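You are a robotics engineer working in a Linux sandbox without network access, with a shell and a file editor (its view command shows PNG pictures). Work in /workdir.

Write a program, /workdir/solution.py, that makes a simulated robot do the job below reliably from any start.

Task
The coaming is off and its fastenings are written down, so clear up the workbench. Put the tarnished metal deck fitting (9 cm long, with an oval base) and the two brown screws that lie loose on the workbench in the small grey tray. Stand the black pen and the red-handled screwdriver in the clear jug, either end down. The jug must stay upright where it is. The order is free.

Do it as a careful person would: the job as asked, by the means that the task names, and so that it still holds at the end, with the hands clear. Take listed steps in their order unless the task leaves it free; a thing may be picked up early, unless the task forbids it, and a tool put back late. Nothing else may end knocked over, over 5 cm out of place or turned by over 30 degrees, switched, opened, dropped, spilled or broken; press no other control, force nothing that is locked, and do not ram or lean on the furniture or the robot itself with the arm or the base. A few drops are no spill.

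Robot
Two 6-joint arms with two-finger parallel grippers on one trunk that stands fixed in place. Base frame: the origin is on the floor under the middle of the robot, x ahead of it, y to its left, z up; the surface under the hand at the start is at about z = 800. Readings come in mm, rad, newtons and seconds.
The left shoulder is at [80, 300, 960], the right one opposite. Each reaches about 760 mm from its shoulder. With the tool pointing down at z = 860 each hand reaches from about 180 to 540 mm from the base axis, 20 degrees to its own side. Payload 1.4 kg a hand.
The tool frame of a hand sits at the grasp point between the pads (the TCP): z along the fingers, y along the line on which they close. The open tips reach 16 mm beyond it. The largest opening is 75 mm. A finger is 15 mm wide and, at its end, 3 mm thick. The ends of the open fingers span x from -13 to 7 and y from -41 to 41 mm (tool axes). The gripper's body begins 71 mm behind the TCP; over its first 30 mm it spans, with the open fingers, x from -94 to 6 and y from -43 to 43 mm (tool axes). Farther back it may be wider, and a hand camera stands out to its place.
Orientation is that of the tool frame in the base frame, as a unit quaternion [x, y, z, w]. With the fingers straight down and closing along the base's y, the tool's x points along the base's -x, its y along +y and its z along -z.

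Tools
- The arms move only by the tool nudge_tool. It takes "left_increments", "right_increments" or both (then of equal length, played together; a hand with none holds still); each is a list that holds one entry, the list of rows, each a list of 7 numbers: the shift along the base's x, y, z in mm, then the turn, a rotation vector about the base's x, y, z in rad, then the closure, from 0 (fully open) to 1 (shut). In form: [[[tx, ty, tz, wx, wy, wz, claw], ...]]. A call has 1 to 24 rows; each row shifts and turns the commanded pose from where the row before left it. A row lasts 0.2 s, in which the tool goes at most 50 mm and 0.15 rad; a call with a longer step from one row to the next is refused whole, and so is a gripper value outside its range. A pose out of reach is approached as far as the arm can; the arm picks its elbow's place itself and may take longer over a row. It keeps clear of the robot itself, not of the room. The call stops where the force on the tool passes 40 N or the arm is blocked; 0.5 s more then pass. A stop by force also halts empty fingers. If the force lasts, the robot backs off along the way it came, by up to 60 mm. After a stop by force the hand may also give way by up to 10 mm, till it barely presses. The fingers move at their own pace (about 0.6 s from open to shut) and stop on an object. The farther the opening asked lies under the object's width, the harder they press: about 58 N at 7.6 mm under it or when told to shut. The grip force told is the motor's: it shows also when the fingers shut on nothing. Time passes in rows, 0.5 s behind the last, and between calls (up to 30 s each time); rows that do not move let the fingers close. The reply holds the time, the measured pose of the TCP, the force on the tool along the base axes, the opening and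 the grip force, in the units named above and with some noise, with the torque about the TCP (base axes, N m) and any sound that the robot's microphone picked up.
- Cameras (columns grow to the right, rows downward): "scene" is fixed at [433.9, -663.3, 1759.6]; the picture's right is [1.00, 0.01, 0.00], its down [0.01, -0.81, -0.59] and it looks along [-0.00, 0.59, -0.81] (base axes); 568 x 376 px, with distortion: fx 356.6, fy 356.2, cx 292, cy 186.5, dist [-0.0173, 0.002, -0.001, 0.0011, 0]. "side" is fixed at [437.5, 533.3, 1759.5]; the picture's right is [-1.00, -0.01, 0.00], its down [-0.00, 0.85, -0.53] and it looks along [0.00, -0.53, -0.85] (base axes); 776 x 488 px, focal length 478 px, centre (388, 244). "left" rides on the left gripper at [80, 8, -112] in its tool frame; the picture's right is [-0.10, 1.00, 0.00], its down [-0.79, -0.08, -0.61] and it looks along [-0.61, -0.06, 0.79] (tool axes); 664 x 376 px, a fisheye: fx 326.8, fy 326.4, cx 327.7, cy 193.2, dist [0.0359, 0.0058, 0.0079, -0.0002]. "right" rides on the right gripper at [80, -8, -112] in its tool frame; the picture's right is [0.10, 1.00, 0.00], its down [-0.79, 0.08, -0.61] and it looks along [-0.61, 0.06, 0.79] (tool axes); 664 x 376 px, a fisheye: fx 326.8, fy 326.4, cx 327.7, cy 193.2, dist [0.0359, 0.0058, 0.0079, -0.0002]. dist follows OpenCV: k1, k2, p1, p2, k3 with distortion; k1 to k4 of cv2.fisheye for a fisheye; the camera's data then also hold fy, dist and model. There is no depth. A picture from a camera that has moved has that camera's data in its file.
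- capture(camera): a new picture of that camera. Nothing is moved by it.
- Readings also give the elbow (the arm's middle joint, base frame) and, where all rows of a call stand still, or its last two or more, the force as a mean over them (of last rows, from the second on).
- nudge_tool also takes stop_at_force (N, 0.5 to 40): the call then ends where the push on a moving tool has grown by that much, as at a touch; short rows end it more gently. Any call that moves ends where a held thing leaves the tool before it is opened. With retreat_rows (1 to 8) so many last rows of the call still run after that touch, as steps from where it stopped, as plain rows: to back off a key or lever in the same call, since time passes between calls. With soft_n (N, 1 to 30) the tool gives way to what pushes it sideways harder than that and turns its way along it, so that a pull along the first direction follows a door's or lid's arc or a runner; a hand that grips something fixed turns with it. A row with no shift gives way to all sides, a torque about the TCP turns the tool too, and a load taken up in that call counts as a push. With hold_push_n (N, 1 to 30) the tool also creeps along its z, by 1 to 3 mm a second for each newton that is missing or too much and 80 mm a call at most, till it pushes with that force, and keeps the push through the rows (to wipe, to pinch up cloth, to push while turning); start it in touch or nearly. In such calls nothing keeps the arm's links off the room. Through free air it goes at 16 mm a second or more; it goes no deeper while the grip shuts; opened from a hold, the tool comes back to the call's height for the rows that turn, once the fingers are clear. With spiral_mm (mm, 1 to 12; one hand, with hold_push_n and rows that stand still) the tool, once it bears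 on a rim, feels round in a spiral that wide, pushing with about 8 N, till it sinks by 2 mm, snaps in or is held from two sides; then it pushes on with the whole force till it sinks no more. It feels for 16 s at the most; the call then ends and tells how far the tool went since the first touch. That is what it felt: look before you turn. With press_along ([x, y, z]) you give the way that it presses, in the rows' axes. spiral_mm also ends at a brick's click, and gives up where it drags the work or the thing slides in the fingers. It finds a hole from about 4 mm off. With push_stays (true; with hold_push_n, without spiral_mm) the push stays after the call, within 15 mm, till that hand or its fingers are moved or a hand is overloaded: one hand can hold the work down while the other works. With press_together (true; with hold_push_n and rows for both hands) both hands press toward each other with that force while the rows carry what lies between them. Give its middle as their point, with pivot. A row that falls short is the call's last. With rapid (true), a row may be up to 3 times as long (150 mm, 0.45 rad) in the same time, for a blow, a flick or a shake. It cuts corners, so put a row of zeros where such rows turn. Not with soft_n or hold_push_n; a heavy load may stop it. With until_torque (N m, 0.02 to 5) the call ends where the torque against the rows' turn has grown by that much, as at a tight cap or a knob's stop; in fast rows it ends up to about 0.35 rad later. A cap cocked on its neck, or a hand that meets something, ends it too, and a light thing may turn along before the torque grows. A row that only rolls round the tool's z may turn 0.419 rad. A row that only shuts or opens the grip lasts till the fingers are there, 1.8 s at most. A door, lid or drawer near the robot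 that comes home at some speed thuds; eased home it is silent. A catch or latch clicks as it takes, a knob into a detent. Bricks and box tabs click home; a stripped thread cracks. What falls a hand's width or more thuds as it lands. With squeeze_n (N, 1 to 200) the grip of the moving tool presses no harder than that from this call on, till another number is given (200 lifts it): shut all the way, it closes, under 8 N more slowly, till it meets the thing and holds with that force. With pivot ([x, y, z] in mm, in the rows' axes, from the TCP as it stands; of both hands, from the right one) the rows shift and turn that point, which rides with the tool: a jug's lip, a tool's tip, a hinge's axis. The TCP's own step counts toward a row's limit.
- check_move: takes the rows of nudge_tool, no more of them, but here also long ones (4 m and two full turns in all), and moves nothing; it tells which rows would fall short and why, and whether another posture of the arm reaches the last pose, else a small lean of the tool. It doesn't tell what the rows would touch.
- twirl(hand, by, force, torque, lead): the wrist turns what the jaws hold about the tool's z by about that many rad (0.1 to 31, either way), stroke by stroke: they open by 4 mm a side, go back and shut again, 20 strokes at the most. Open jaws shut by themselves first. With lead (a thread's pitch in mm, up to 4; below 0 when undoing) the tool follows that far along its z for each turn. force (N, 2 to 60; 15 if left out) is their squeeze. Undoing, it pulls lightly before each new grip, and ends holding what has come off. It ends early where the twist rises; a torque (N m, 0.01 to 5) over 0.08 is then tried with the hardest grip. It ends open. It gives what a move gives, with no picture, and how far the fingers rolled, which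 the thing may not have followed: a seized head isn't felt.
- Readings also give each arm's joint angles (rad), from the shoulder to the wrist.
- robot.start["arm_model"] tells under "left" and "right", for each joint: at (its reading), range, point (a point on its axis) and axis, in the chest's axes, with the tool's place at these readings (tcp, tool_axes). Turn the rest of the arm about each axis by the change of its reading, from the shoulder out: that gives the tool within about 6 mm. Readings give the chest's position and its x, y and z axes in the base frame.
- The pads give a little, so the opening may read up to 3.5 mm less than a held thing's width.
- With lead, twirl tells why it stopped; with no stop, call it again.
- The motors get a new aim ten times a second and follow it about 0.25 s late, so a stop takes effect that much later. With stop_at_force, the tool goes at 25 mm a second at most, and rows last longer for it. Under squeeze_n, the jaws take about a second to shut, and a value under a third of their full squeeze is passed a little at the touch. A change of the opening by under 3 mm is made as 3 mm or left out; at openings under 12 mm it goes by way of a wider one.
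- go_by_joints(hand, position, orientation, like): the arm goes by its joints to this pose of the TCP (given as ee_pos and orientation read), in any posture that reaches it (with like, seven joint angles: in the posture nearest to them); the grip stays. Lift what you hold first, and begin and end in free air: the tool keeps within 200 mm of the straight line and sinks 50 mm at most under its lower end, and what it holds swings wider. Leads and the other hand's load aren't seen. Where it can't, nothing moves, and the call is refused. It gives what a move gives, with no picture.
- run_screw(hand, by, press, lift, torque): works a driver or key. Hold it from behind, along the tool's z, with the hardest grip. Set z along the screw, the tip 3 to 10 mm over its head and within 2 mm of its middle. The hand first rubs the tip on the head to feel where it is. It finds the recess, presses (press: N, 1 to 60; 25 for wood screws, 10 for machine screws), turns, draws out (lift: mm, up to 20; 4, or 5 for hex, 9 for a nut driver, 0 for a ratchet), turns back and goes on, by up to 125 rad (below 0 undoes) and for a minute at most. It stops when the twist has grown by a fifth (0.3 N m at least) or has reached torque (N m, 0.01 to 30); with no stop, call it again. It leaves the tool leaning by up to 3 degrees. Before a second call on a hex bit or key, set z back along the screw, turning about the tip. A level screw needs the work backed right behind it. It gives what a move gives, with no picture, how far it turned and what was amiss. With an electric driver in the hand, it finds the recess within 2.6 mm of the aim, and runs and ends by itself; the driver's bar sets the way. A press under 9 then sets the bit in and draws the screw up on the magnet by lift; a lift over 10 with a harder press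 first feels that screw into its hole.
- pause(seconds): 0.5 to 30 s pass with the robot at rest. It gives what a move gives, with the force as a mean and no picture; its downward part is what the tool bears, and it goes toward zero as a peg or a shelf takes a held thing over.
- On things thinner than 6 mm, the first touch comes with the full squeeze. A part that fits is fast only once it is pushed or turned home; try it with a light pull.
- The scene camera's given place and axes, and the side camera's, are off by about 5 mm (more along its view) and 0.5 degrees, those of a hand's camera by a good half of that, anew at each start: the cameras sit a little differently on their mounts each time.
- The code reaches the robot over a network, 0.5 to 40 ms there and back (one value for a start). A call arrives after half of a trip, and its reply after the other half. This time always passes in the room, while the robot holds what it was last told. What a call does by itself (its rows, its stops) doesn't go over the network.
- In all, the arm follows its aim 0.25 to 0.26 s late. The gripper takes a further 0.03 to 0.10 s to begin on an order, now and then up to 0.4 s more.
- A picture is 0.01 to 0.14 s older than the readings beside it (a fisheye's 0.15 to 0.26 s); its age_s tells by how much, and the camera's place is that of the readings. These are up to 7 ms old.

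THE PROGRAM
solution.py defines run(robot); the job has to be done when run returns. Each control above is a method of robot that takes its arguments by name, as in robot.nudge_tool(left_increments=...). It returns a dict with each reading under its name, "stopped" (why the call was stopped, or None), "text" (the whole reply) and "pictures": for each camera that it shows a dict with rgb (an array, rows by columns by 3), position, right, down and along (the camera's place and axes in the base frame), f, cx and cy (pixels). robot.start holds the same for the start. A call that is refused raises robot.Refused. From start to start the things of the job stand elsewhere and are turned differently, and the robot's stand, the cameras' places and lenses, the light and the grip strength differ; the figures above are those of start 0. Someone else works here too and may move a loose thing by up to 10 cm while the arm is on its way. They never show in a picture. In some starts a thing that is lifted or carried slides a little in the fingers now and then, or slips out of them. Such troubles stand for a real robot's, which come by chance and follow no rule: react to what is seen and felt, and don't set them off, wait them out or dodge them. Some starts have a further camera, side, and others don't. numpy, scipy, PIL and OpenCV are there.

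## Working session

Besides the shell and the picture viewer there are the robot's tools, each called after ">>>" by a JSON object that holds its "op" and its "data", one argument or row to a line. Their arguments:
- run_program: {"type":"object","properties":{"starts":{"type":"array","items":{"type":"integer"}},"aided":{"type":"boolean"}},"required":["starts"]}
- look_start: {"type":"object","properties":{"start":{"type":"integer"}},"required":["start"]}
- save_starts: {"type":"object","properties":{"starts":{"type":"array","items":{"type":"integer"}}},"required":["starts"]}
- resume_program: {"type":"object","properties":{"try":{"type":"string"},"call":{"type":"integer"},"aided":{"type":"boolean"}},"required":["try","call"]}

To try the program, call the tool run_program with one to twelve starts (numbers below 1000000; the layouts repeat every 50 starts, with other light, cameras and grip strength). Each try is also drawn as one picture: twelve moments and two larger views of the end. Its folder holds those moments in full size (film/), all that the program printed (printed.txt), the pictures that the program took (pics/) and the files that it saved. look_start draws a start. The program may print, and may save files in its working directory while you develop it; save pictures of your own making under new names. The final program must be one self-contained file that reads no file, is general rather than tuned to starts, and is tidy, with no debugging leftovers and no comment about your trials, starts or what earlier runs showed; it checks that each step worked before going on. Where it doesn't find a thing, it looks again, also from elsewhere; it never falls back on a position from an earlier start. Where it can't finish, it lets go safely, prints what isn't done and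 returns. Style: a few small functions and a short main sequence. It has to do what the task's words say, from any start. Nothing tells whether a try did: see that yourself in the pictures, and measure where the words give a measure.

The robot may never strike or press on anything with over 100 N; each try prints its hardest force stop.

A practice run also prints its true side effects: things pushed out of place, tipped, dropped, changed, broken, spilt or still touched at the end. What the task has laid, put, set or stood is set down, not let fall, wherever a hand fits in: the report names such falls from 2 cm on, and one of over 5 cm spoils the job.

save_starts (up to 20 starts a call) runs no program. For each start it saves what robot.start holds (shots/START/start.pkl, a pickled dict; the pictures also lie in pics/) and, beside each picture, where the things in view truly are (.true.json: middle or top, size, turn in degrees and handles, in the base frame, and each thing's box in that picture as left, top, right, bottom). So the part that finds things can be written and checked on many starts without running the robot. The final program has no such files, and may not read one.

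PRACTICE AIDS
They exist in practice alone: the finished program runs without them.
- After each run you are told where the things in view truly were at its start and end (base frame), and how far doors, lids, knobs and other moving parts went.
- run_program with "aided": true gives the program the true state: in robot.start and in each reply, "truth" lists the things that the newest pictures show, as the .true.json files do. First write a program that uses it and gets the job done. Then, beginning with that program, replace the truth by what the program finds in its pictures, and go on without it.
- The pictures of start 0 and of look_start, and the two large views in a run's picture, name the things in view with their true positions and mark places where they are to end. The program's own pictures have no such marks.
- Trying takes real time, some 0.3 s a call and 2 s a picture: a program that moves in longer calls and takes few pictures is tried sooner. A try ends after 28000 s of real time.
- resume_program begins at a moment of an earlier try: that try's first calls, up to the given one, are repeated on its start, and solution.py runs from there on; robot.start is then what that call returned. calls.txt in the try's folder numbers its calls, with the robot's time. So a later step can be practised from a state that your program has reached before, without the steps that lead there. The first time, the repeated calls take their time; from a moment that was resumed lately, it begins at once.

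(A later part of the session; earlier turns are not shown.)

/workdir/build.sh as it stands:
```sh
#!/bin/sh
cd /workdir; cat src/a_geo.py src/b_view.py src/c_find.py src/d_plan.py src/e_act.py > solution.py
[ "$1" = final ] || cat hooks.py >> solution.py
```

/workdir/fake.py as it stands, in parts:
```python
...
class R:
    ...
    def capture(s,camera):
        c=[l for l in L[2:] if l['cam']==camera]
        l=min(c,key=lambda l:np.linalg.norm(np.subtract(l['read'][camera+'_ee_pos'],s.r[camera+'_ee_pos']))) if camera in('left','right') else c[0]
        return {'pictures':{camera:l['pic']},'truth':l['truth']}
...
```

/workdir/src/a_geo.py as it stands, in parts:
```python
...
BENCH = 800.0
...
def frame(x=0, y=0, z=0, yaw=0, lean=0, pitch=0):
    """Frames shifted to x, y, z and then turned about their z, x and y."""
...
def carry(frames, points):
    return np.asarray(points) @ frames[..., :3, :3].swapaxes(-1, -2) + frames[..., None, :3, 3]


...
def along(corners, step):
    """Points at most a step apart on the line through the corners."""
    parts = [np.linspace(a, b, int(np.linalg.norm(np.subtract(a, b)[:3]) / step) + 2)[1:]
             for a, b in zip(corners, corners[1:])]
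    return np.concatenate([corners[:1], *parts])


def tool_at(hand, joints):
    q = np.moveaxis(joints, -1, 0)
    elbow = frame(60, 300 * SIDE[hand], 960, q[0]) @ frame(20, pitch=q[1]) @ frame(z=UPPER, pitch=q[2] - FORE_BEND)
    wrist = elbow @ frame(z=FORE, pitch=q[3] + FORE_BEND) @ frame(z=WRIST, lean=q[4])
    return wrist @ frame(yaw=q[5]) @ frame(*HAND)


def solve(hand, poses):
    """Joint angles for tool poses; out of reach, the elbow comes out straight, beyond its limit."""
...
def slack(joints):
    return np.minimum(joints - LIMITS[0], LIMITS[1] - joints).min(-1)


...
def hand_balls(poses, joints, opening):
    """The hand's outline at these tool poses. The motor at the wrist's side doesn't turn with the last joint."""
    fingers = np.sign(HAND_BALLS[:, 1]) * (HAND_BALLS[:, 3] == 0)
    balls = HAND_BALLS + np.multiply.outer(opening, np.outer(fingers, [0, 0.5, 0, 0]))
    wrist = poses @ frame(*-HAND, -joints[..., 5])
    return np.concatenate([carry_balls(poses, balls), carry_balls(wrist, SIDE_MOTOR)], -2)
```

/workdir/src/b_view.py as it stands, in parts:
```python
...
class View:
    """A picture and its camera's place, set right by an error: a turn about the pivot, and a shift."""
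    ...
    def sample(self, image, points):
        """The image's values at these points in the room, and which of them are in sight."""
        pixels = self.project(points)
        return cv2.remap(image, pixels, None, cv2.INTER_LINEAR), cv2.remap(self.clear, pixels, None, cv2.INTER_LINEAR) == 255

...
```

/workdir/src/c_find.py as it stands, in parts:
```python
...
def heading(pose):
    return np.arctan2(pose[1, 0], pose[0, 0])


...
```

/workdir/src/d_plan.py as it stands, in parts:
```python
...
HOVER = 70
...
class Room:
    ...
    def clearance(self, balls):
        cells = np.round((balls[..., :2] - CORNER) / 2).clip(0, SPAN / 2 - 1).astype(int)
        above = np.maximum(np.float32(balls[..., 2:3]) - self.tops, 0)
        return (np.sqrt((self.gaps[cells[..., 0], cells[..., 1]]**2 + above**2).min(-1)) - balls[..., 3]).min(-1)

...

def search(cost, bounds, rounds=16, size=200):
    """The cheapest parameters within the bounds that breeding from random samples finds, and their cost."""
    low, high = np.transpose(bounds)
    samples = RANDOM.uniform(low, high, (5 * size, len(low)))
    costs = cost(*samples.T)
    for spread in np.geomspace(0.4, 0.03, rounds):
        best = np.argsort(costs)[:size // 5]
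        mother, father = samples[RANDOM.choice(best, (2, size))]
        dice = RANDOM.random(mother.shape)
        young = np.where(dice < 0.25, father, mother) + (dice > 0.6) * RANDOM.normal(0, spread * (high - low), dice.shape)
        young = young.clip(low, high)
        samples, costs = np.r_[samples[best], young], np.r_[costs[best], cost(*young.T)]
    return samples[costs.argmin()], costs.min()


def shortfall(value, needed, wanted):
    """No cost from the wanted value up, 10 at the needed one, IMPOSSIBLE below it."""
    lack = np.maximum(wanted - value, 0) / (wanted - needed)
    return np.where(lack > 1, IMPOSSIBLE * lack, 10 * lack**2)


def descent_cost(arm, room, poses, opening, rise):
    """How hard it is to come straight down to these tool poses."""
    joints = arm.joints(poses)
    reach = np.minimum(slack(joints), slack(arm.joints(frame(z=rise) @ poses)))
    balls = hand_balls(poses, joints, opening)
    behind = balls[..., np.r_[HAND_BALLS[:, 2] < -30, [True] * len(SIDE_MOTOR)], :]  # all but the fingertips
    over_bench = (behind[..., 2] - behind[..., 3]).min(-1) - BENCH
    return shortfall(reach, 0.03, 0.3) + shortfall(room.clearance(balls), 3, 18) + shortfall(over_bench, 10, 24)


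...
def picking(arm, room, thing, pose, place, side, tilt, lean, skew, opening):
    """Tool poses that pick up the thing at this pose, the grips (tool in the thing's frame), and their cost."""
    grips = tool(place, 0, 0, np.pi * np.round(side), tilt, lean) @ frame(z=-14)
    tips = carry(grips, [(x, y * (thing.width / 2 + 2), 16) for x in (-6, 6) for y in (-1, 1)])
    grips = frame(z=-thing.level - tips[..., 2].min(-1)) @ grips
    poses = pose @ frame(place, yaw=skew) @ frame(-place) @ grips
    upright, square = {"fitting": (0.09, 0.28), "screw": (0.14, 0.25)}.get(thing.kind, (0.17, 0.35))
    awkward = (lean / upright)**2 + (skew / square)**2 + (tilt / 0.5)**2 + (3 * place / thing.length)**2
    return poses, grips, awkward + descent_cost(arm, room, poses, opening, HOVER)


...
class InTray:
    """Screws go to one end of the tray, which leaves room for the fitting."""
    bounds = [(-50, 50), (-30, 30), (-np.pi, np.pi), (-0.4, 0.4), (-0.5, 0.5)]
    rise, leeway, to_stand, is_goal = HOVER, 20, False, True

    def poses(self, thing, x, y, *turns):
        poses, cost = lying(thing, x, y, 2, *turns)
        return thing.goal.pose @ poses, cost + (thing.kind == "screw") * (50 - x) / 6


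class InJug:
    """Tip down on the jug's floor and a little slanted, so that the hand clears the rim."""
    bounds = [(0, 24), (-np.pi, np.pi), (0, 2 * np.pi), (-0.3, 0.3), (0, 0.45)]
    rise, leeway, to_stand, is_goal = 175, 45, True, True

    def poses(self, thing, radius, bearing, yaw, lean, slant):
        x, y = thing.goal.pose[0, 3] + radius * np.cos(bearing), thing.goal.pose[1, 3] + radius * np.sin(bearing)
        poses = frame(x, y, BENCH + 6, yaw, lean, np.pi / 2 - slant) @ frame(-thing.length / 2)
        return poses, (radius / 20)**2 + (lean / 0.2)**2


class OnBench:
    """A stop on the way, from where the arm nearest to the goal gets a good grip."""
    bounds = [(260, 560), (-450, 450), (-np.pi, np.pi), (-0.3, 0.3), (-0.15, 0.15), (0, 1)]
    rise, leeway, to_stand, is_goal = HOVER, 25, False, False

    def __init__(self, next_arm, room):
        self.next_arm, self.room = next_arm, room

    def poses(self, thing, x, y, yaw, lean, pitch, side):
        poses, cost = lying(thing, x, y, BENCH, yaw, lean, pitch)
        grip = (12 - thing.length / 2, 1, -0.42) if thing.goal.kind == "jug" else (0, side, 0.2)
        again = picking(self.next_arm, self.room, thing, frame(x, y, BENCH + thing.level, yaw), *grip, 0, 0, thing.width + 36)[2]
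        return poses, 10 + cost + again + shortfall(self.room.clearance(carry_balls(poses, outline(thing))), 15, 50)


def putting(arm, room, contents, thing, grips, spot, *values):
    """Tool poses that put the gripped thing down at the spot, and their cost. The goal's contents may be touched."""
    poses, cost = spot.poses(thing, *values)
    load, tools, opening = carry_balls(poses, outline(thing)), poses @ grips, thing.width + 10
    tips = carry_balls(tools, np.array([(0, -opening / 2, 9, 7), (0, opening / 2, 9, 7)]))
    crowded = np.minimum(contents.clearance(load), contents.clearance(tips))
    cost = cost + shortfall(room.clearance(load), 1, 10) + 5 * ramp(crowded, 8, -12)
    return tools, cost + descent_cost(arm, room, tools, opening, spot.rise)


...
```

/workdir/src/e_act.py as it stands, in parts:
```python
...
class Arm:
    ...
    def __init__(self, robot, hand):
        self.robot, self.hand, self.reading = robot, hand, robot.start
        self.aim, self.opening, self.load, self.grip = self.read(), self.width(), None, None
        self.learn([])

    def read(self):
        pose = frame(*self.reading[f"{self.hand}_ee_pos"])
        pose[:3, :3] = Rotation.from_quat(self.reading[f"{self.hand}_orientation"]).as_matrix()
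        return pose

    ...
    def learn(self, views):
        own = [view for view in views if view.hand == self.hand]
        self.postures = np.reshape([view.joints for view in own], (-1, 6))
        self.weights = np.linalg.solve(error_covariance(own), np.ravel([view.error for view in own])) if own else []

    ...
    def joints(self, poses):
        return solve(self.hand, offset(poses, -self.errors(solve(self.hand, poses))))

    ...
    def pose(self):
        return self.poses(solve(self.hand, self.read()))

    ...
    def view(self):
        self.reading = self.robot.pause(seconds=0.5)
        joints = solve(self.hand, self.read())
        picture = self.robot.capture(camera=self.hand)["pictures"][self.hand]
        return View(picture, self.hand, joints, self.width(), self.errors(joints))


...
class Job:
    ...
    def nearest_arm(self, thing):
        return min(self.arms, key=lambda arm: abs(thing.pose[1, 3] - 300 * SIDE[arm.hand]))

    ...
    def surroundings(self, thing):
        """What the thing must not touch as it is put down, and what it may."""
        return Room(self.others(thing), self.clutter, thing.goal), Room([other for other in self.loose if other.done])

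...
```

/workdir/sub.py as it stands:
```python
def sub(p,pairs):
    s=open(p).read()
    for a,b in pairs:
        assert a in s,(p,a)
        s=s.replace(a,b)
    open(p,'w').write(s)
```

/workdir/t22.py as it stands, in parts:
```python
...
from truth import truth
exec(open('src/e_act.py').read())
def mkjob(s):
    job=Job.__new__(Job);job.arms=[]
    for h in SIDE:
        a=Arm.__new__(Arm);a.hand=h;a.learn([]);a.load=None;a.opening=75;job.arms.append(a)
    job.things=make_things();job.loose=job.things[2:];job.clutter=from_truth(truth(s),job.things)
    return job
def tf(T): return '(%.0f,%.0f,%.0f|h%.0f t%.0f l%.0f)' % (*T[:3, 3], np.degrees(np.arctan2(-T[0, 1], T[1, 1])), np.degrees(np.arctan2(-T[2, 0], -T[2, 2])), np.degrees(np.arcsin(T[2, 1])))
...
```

```bash
cd /workdir && export OMP_NUM_THREADS=1 OPENBLAS_NUM_THREADS=1
python3 - <<'E'
from sub import sub
s=open('src/d_plan.py').read()
i=s.index('def search(');j=s.index('def shortfall(');srch=s[i:j]
open('src/d_plan.py','w').write(s[:i]+s[j:])
sub('src/a_geo.py',[("def tool_at(hand, joints):",srch+"def tool_at(hand, joints):")])
open('src/c_find.py','a').write('''

def finger_shift(view, pose, gap):
    """How far, in the tool's axes, the edges of the open fingers appear from their place."""
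    edge = along([(6, 14, -27, 0, 1, 0), (6, 7, -8, 0, 1, 0), (6, 3, 13, 1, 1, 1), (6, 0, 13, 1, -1, 1),
                  (-6, 0, 13, 0, -1, 0), (-13, 0, 5, 0, -1, 0), (-30, 0, -18, 0, -1, 0)], 2) + [0, gap, 0, 0, 0, 0]
    points, outward = np.split(np.r_[edge, edge * [1, -1, 1, 1, -1, 1]], 2, axis=1)
    grey = np.log(view.smooth.mean(-1, dtype=np.float32) + 20)

    def cost(*shift):
        shifted = points + np.transpose(shift)[:, None]
        inside, outside = [view.sample(grey, carry(pose, shifted + step * outward))[0] for step in (-0.8, 0.8)]
        return np.square(shift).sum(0) / 40**2 - np.tanh(np.abs(inside - outside) / 0.4).mean(1)

    return search(cost, [(-10, 10)] * 3)[0]
''')
sub('src/e_act.py',[("""        self.learn([])
""","""        self.learn([])
        first = View(robot.start["pictures"][hand], hand, solve(hand, self.aim))
        self.mount_error = finger_shift(first, self.aim, self.opening / 2)
"""),
("""        picture = self.robot.capture(camera=self.hand)["pictures"][self.hand]
""","""        picture = self.robot.capture(camera=self.hand)["pictures"][self.hand]
        picture = dict(picture, position=picture["position"] - self.read()[:3, :3] @ self.mount_error)
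""")])
sub('src/d_plan.py',[('''    """Tip down on the jug's floor and a little slanted, so that the hand clears the rim."""
    bounds = [(0, 24), (-np.pi, np.pi), (0, 2 * np.pi), (-0.3, 0.3), (0, 0.45)]
''','''    """Tip down on the jug's floor, near the wall and slanted toward it, so that the thing comes to lean steeply."""
    bounds = [(-np.pi, np.pi), (0, 30), (0.07, 0.35), (-np.pi, np.pi)]
'''),
('''    def poses(self, thing, radius, bearing, yaw, lean, slant):
        x, y = thing.goal.pose[0, 3] + radius * np.cos(bearing), thing.goal.pose[1, 3] + radius * np.sin(bearing)
        poses = frame(x, y, BENCH + 6, yaw, lean, np.pi / 2 - slant) @ frame(-thing.length / 2)
        return poses, (radius / 20)**2 + (lean / 0.2)**2
''','''    def poses(self, thing, bearing, radius, slant, spin):
        tips = frame(*thing.goal.pose[:2, 3], BENCH + 6, bearing) @ frame(radius, pitch=slant)
        return tips @ frame(yaw=spin, pitch=np.pi / 2) @ frame(-thing.length / 2), ((32 - radius) / 9)**2
''')])
E
./build.sh
cat > t36.py <<'E'
exec(open('t22.py').read().split("if __name__")[0])
for s in range(40):
    job=mkjob(s);out=[]
    for th in job.loose[3:]:
        sur=job.surroundings(th)
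        for arm in job.arms:
            if arm is not job.nearest_arm(th.goal) and abs(th.goal.pose[1,3])>150: continue
            g=picking(arm,sur[0],th,th.pose,12-th.length/2,1,-.42,0,0,50)[1]
            f=partial(putting,arm,*sur,th,g,InJug());v,c=search(lambda *v:f(*v)[1],InJug.bounds);P=f(*v)[0]
            out.append('%s %4.0f r%.0f s%.2f sp%4.0f t%s cl%.0f sl%.2f'%(arm.hand[0],c,v[1],v[2],np.degrees(v[3]),tf(P).split(' t')[1][:-1],sur[0].clearance(hand_balls(P,arm.joints(P),th.width+10)),min(slack(arm.joints(P)),slack(arm.joints(frame(z=175)@P)))))
    print(s,th.goal.pose[:2,3].round(),round(np.degrees(heading(th.goal.pose))),' | '.join(out))
E
time python3 t36.py
```

```text
0 [611. -23.] 96 l 1072 r11 s0.07 sp -69 t67 l4 cl2 sl0.34 | r   15 r8 s0.07 sp-180 t62 l0 cl8 sl0.14 | l 1067 r26 s0.07 sp  -2 t70 l0 cl2 sl0.70 | r 1068 r20 s0.09 sp -45 t70 l4 cl2 sl0.78
1 [ 475. -100.] 0 l    1 r25 s0.08 sp 180 t62 l0 cl14 sl0.41 | r    1 r26 s0.07 sp-180 t62 l0 cl14 sl0.68 | l    5 r19 s0.07 sp-180 t62 l0 cl10 sl0.40 | r    5 r20 s0.07 sp-180 t62 l0 cl10 sl0.83
2 [ 546. -152.] 170 r    1 r26 s0.07 sp-180 t62 l0 cl14 sl0.86 | r    4 r21 s0.07 sp-180 t62 l0 cl10 sl0.87
3 [ 575. -100.] 0 l 1067 r29 s0.07 sp  -1 t70 l0 cl2 sl0.74 | r    1 r26 s0.07 sp 180 t62 l0 cl14 sl0.56 | l 1071 r15 s0.14 sp  29 t73 l-4 cl2 sl0.26 | r    5 r19 s0.07 sp-180 t62 l0 cl10 sl0.58
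4 [625. -50.] 0 l 1067 r29 s0.07 sp   6 t70 l-0 cl2 sl0.59 | r 1068 r22 s0.07 sp  44 t69 l-3 cl2 sl0.76 | l 1069 r20 s0.11 sp  -8 t72 l1 cl2 sl0.64 | r 1067 r26 s0.07 sp -14 t70 l1 cl2 sl0.85
5 [575.   0.] 0 l    3 r24 s0.07 sp 180 t62 l0 cl13 sl0.23 | r    3 r24 s0.07 sp-180 t62 l0 cl13 sl0.22 | l    6 r17 s0.07 sp-180 t62 l0 cl10 sl0.21 | r    6 r17 s0.07 sp-180 t62 l0 cl11 sl0.21
6 [ 598. -184.] 5 r    1 r25 s0.07 sp-180 t62 l0 cl14 sl0.42 | r    5 r20 s0.07 sp 180 t62 l0 cl10 sl0.61
7 [475. -50.] 0 l    1 r25 s0.08 sp-180 t62 l0 cl14 sl0.46 | r    1 r25 s0.07 sp 180 t62 l0 cl14 sl0.56 | l    5 r20 s0.07 sp 180 t62 l0 cl10 sl0.62 | r    5 r20 s0.07 sp 180 t62 l0 cl10 sl0.85
8 [539. -51.] 89 l    2 r25 s0.07 sp-180 t62 l0 cl13 sl0.25 | r    1 r26 s0.07 sp-180 t62 l0 cl14 sl0.36 | l    6 r18 s0.07 sp-180 t62 l0 cl10 sl0.23 | r    5 r20 s0.07 sp-180 t62 l0 cl10 sl0.68
9 [581.   3.] -98 l    4 r22 s0.07 sp-180 t62 l0 cl13 sl0.19 | r    5 r19 s0.07 sp-180 t62 l0 cl11 sl0.20 | l    9 r14 s0.07 sp 180 t62 l0 cl9 sl0.20 | r   10 r14 s0.07 sp-180 t62 l0 cl9 sl0.15
10 [595. -70.] -86 l 1067 r30 s0.07 sp  41 t69 l-3 cl2 sl0.57 | r    1 r26 s0.07 sp-180 t62 l0 cl14 sl0.37 | l 1163 r16 s0.08 sp  60 t68 l-4 cl1 sl0.31 | r    5 r20 s0.07 sp 179 t62 l-0 cl10 sl0.33
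11 [610.  20.] 80 l   18 r18 s0.07 sp-150 t62 l2 cl3 sl0.09 | r 1067 r29 s0.07 sp  -3 t70 l0 cl2 sl0.48 | l   23 r3 s0.07 sp-180 t62 l0 cl6 sl0.09 | r 1067 r26 s0.07 sp   5 t70 l-0 cl2 sl0.54
12 [ 575. -121.] 93 l 1067 r30 s0.07 sp  -1 t70 l0 cl2 sl0.63 | r    1 r26 s0.07 sp 180 t62 l0 cl14 sl0.52 | l 1068 r23 s0.07 sp -47 t69 l3 cl2 sl0.39 | r    4 r19 s0.07 sp-180 t62 l0 cl11 sl0.63
13 [475. -50.] 0 l    1 r26 s0.07 sp-179 t62 l0 cl14 sl0.46 | r    1 r26 s0.07 sp 180 t62 l-0 cl14 sl0.72 | l    5 r20 s0.07 sp-180 t62 l0 cl10 sl0.57 | r    4 r19 s0.07 sp-180 t62 l0 cl11 sl0.31
14 [ 534. -100.] 9 l   19 r7 s0.07 sp-180 t62 l0 cl8 sl0.10 | r    1 r26 s0.07 sp 180 t62 l0 cl14 sl0.85 | l 1067 r26 s0.07 sp -70 t67 l4 cl2 sl0.56 | r    4 r21 s0.07 sp 180 t62 l0 cl10 sl0.46
15 [529. -62.] -5 l    2 r25 s0.07 sp-180 t62 l0 cl14 sl0.25 | r    1 r26 s0.07 sp 180 t62 l0 cl14 sl0.73 | l    5 r18 s0.07 sp 180 t62 l0 cl10 sl0.25 | r    4 r21 s0.07 sp-180 t62 l0 cl10 sl0.53
16 [ 575. -100.] 0 l 1068 r22 s0.07 sp -41 t69 l3 cl2 sl0.61 | r    1 r26 s0.07 sp-180 t62 l0 cl14 sl0.62 | l 1069 r19 s0.07 sp -14 t70 l1 cl2 sl0.30 | r    5 r20 s0.07 sp-180 t62 l0 cl10 sl0.31
17 [575. -50.] 0 l   21 r6 s0.07 sp 171 t62 l-1 cl6 sl0.09 | r    1 r26 s0.07 sp 180 t62 l0 cl14 sl0.46 | l   29 r0 s0.07 sp 155 t62 l-2 cl3 sl0.09 | r    5 r20 s0.07 sp 179 t62 l-0 cl10 sl0.41
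18 [525. -50.] 0 l    1 r26 s0.07 sp 180 t62 l0 cl14 sl0.37 | r    1 r26 s0.07 sp 180 t62 l0 cl14 sl0.31 | l    5 r20 s0.07 sp-180 t62 l0 cl10 sl0.35 | r    5 r20 s0.07 sp-180 t62 l0 cl10 sl0.37
19 [458. -99.] 78 l    1 r26 s0.07 sp-180 t62 l0 cl14 sl0.39 | r    1 r26 s0.07 sp-180 t62 l0 cl14 sl0.85 | l    4 r21 s0.07 sp-180 t62 l0 cl10 sl0.40 | r    4 r18 s0.07 sp 180 t62 l0 cl11 sl0.87
20 [629.  -0.] 106 l 1067 r30 s0.07 sp  -3 t70 l0 cl2 sl0.78 | r 1067 r30 s0.10 sp -23 t71 l2 cl2 sl0.70 | l 1067 r27 s0.07 sp   5 t70 l-0 cl2 sl0.32 | r 1067 r27 s0.07 sp  50 t69 l-3 cl2 sl0.56
21 [630. -74.] 81 l 1067 r29 s0.07 sp  -0 t70 l0 cl2 sl0.46 | r   12 r10 s0.07 sp 179 t62 l-0 cl8 sl0.17 | l 1067 r25 s0.07 sp -28 t69 l2 cl2 sl0.32 | r 1068 r24 s0.07 sp  26 t70 l-2 cl2 sl0.53
22 [525. -50.] 0 l    1 r26 s0.07 sp 180 t62 l0 cl14 sl0.37 | r    1 r26 s0.07 sp 179 t62 l-0 cl14 sl0.33 | l    5 r20 s0.07 sp 180 t62 l0 cl10 sl0.32 | r    5 r19 s0.07 sp 180 t62 l0 cl10 sl0.71
23 [ 575. -100.] 0 l 1070 r16 s0.17 sp  -1 t76 l0 cl2 sl0.84 | r    1 r25 s0.07 sp-180 t62 l0 cl14 sl0.55 | l 1067 r24 s0.07 sp -26 t70 l2 cl2 sl0.43 | r    5 r19 s0.07 sp-180 t62 l0 cl10 sl0.41
24 [577. -55.] -166 l   23 r0 s0.07 sp-144 t63 l2 cl3 sl0.20 | r    1 r25 s0.07 sp 180 t62 l0 cl14 sl0.42 | l 1069 r28 s0.07 sp -37 t69 l2 cl2 sl0.75 | r    5 r20 s0.07 sp 177 t62 l-0 cl10 sl0.32
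25 [475.   0.] 0 l    1 r26 s0.07 sp-180 t62 l0 cl14 sl0.62 | r    1 r26 s0.07 sp-180 t62 l0 cl14 sl0.61 | l    5 r20 s0.07 sp-180 t62 l0 cl10 sl0.80 | r    5 r20 s0.07 sp 180 t62 l0 cl10 sl0.79
26 [540. -76.] -93 l   10 r13 s0.07 sp 180 t62 l0 cl9 sl0.18 | r    1 r27 s0.07 sp-180 t62 l0 cl14 sl0.78 | l   15 r9 s0.07 sp-180 t62 l0 cl9 sl0.11 | r    4 r21 s0.07 sp 180 t62 l0 cl10 sl0.36
27 [525.   0.] 0 l    1 r26 s0.07 sp-180 t62 l0 cl14 sl0.62 | r    1 r25 s0.07 sp 180 t62 l0 cl14 sl0.61 | l    5 r20 s0.07 sp-180 t62 l0 cl10 sl0.45 | r    5 r20 s0.07 sp 180 t62 l0 cl10 sl0.31
28 [ 458. -113.] 150 l    1 r25 s0.07 sp 180 t62 l0 cl14 sl0.45 | r    1 r26 s0.07 sp 180 t62 l0 cl14 sl0.93 | l    5 r20 s0.07 sp-180 t62 l0 cl10 sl0.43 | r    5 r20 s0.07 sp 180 t62 l0 cl10 sl0.84
29 [ 650. -182.] 98 r    5 r21 s0.07 sp 180 t62 l0 cl13 sl0.17 | r   10 r13 s0.07 sp 180 t62 l0 cl9 sl0.18
30 [ 625. -150.] 0 l 1069 r21 s0.17 sp  23 t75 l-4 cl2 sl0.33 | r    1 r25 s0.07 sp 180 t62 l0 cl14 sl0.35 | l 1072 r12 s0.20 sp -12 t77 l2 cl2 sl0.28 | r    5 r20 s0.07 sp-180 t62 l0 cl10 sl0.32
31 [ 408. -162.] 73 r    1 r26 s0.07 sp 180 t62 l0 cl14 sl0.34 | r    4 r21 s0.07 sp 180 t62 l0 cl10 sl0.64
32 [ 603. -155.] -71 r    1 r26 s0.07 sp 180 t62 l-0 cl14 sl0.46 | r    4 r21 s0.07 sp 180 t62 l0 cl10 sl0.50
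33 [518. -12.] -86 l    1 r26 s0.07 sp 180 t62 l0 cl14 sl0.57 | r    1 r26 s0.07 sp 180 t62 l0 cl14 sl0.39 | l    5 r19 s0.07 sp-180 t62 l0 cl11 sl0.61 | r    4 r20 s0.07 sp-180 t62 l0 cl10 sl0.70
34 [ 575. -100.] 0 l 1068 r23 s0.07 sp  45 t69 l-3 cl2 sl0.30 | r    1 r25 s0.07 sp-180 t62 l0 cl14 sl0.60 | l 1068 r25 s0.09 sp  -9 t71 l1 cl2 sl0.69 | r    5 r20 s0.07 sp 180 t62 l0 cl10 sl0.55
35 [575. -50.] 0 l   22 r2 s0.07 sp 180 t62 l0 cl5 sl0.14 | r    1 r25 s0.07 sp-180 t62 l0 cl14 sl0.43 | l 1044 r9 s0.07 sp-115 t64 l4 cl2 sl0.26 | r    5 r20 s0.07 sp 180 t62 l0 cl10 sl0.41
36 [525.   0.] 0 l    1 r26 s0.07 sp 180 t62 l0 cl14 sl0.29 | r    1 r25 s0.07 sp-180 t62 l0 cl14 sl0.55 | l    5 r19 s0.07 sp-180 t62 l0 cl10 sl0.34 | r    5 r20 s0.07 sp 180 t62 l0 cl10 sl0.31
37 [431. -42.] 9 l    1 r26 s0.07 sp 179 t62 l-0 cl14 sl0.91 | r    1 r26 s0.07 sp 180 t62 l0 cl14 sl0.95 | l    5 r20 s0.07 sp 180 t62 l0 cl10 sl0.85 | r    4 r20 s0.07 sp 180 t62 l0 cl10 sl0.96
38 [525. -50.] 0 l    1 r26 s0.07 sp 180 t62 l0 cl14 sl0.36 | r    1 r26 s0.07 sp-180 t62 l0 cl14 sl0.36 | l    5 r20 s0.07 sp-180 t62 l0 cl10 sl0.35 | r    5 r20 s0.07 sp-180 t62 l0 cl10 sl0.75
39 [575.   0.] 0 l    3 r24 s0.07 sp-180 t62 l0 cl13 sl0.22 | r    3 r24 s0.07 sp 180 t62 l0 cl13 sl0.22 | l    6 r17 s0.07 sp-180 t62 l0 cl10 sl0.21 | r    6 r17 s0.07 sp 180 t62 l0 cl10 sl0.21
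real	0m59.120s
user	0m57.606s
sys	0m1.277s
```

```bash
cd /workdir && export OMP_NUM_THREADS=1 OPENBLAS_NUM_THREADS=1
python3 - <<'E'
from sub import sub
sub('src/d_plan.py',[('''def descent_cost(arm, room, poses, opening, rise):
    """How hard it is to come straight down to these tool poses."""
    joints = arm.joints(poses)
    reach = np.minimum(slack(joints), slack(arm.joints(frame(z=rise) @ poses)))
''','''def above(poses, rise=HOVER, back=0):
    return frame(z=rise) @ poses @ frame(z=-back)


def descent_cost(arm, room, poses, opening, *approach):
    """How hard it is to come down to these tool poses, and to go straight up again."""
    joints = arm.joints(poses)
    reach = np.minimum.reduce([slack(joints), *(slack(arm.joints(above(poses, *way))) for way in {(), approach})])
'''),
("descent_cost(arm, room, poses, opening, HOVER)","descent_cost(arm, room, poses, opening)"),
("opening, spot.rise)","opening, *spot.approach)"),
("rise, leeway, to_stand, is_goal = HOVER, 20,","approach, leeway, to_stand, is_goal = (), 20,"),
("rise, leeway, to_stand, is_goal = 175, 45,","approach, leeway, to_stand, is_goal = (155, 45), 45,"),
("rise, leeway, to_stand, is_goal = HOVER, 25,","approach, leeway, to_stand, is_goal = (), 25,"),
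("(0, 30), (0.07, 0.35)","(-10, 30), (0.07, 0.35)"),
])
sub('t36.py',[("frame(z=175)@P","above(P,155,45)"),("for s in range(40)","for s in (0,4,5,9,11,17,20,21,29,30)")])
E
python3 t36.py
```

```text
0 [611. -23.] 96 l    4 r22 s0.07 sp-180 t62 l0 cl13 sl0.19 | r    1 r25 s0.07 sp-180 t62 l0 cl14 sl0.41 | l    9 r15 s0.07 sp 180 t62 l0 cl10 sl0.18 | r    5 r20 s0.07 sp-180 t62 l0 cl10 sl0.31
4 [625. -50.] 0 l 1067 r29 s0.07 sp   0 t70 l-0 cl2 sl0.62 | r    1 r26 s0.07 sp 180 t62 l0 cl14 sl0.30 | l 1067 r25 s0.07 sp  29 t69 l-2 cl2 sl0.58 | r    5 r19 s0.07 sp 180 t62 l0 cl10 sl0.33
5 [575.   0.] 0 l    1 r26 s0.07 sp 179 t62 l-0 cl14 sl0.56 | r    1 r26 s0.07 sp-180 t62 l0 cl14 sl0.57 | l    5 r19 s0.07 sp-180 t62 l0 cl10 sl0.58 | r    5 r20 s0.07 sp 180 t62 l0 cl10 sl0.49
9 [581.   3.] -98 l    1 r26 s0.07 sp-180 t62 l0 cl14 sl0.41 | r    1 r26 s0.07 sp 180 t62 l0 cl14 sl0.37 | l    5 r20 s0.07 sp-180 t62 l0 cl10 sl0.49 | r    4 r19 s0.07 sp 179 t62 l-0 cl11 sl0.40
11 [610.  20.] 80 l    1 r26 s0.07 sp 180 t62 l0 cl14 sl0.39 | r    3 r23 s0.07 sp 180 t62 l0 cl13 sl0.22 | l    5 r20 s0.07 sp-180 t62 l0 cl10 sl0.39 | r    7 r17 s0.07 sp-180 t62 l0 cl10 sl0.18
17 [575. -50.] 0 l    1 r26 s0.07 sp 180 t62 l0 cl14 sl0.35 | r    1 r25 s0.07 sp 180 t62 l0 cl14 sl0.74 | l    5 r19 s0.07 sp-180 t62 l0 cl10 sl0.34 | r    5 r19 s0.07 sp-180 t62 l0 cl10 sl0.40
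20 [629.  -0.] 106 l    6 r20 s0.07 sp 180 t62 l0 cl12 sl0.16 | r    6 r20 s0.07 sp-179 t62 l0 cl12 sl0.17 | l   11 r12 s0.07 sp 180 t62 l0 cl9 sl0.15 | r   11 r12 s0.07 sp 180 t62 l0 cl9 sl0.15
21 [630. -74.] 81 l 1067 r28 s0.07 sp   4 t70 l-0 cl2 sl0.83 | r    1 r26 s0.07 sp 180 t62 l0 cl14 sl0.44 | l 1067 r24 s0.07 sp -34 t69 l2 cl2 sl0.69 | r    4 r21 s0.07 sp 178 t62 l-0 cl10 sl0.42
29 [ 650. -182.] 98 r    1 r26 s0.07 sp 180 t62 l0 cl14 sl0.54 | r    4 r21 s0.07 sp 180 t62 l0 cl10 sl0.39
30 [ 625. -150.] 0 l 1068 r23 s0.11 sp  -1 t72 l0 cl2 sl0.36 | r    1 r25 s0.07 sp 180 t62 l0 cl14 sl0.67 | l 1200 r26 s0.07 sp  -4 t70 l0 cl0 sl0.44 | r    5 r19 s0.07 sp-180 t62 l0 cl10 sl0.66
```

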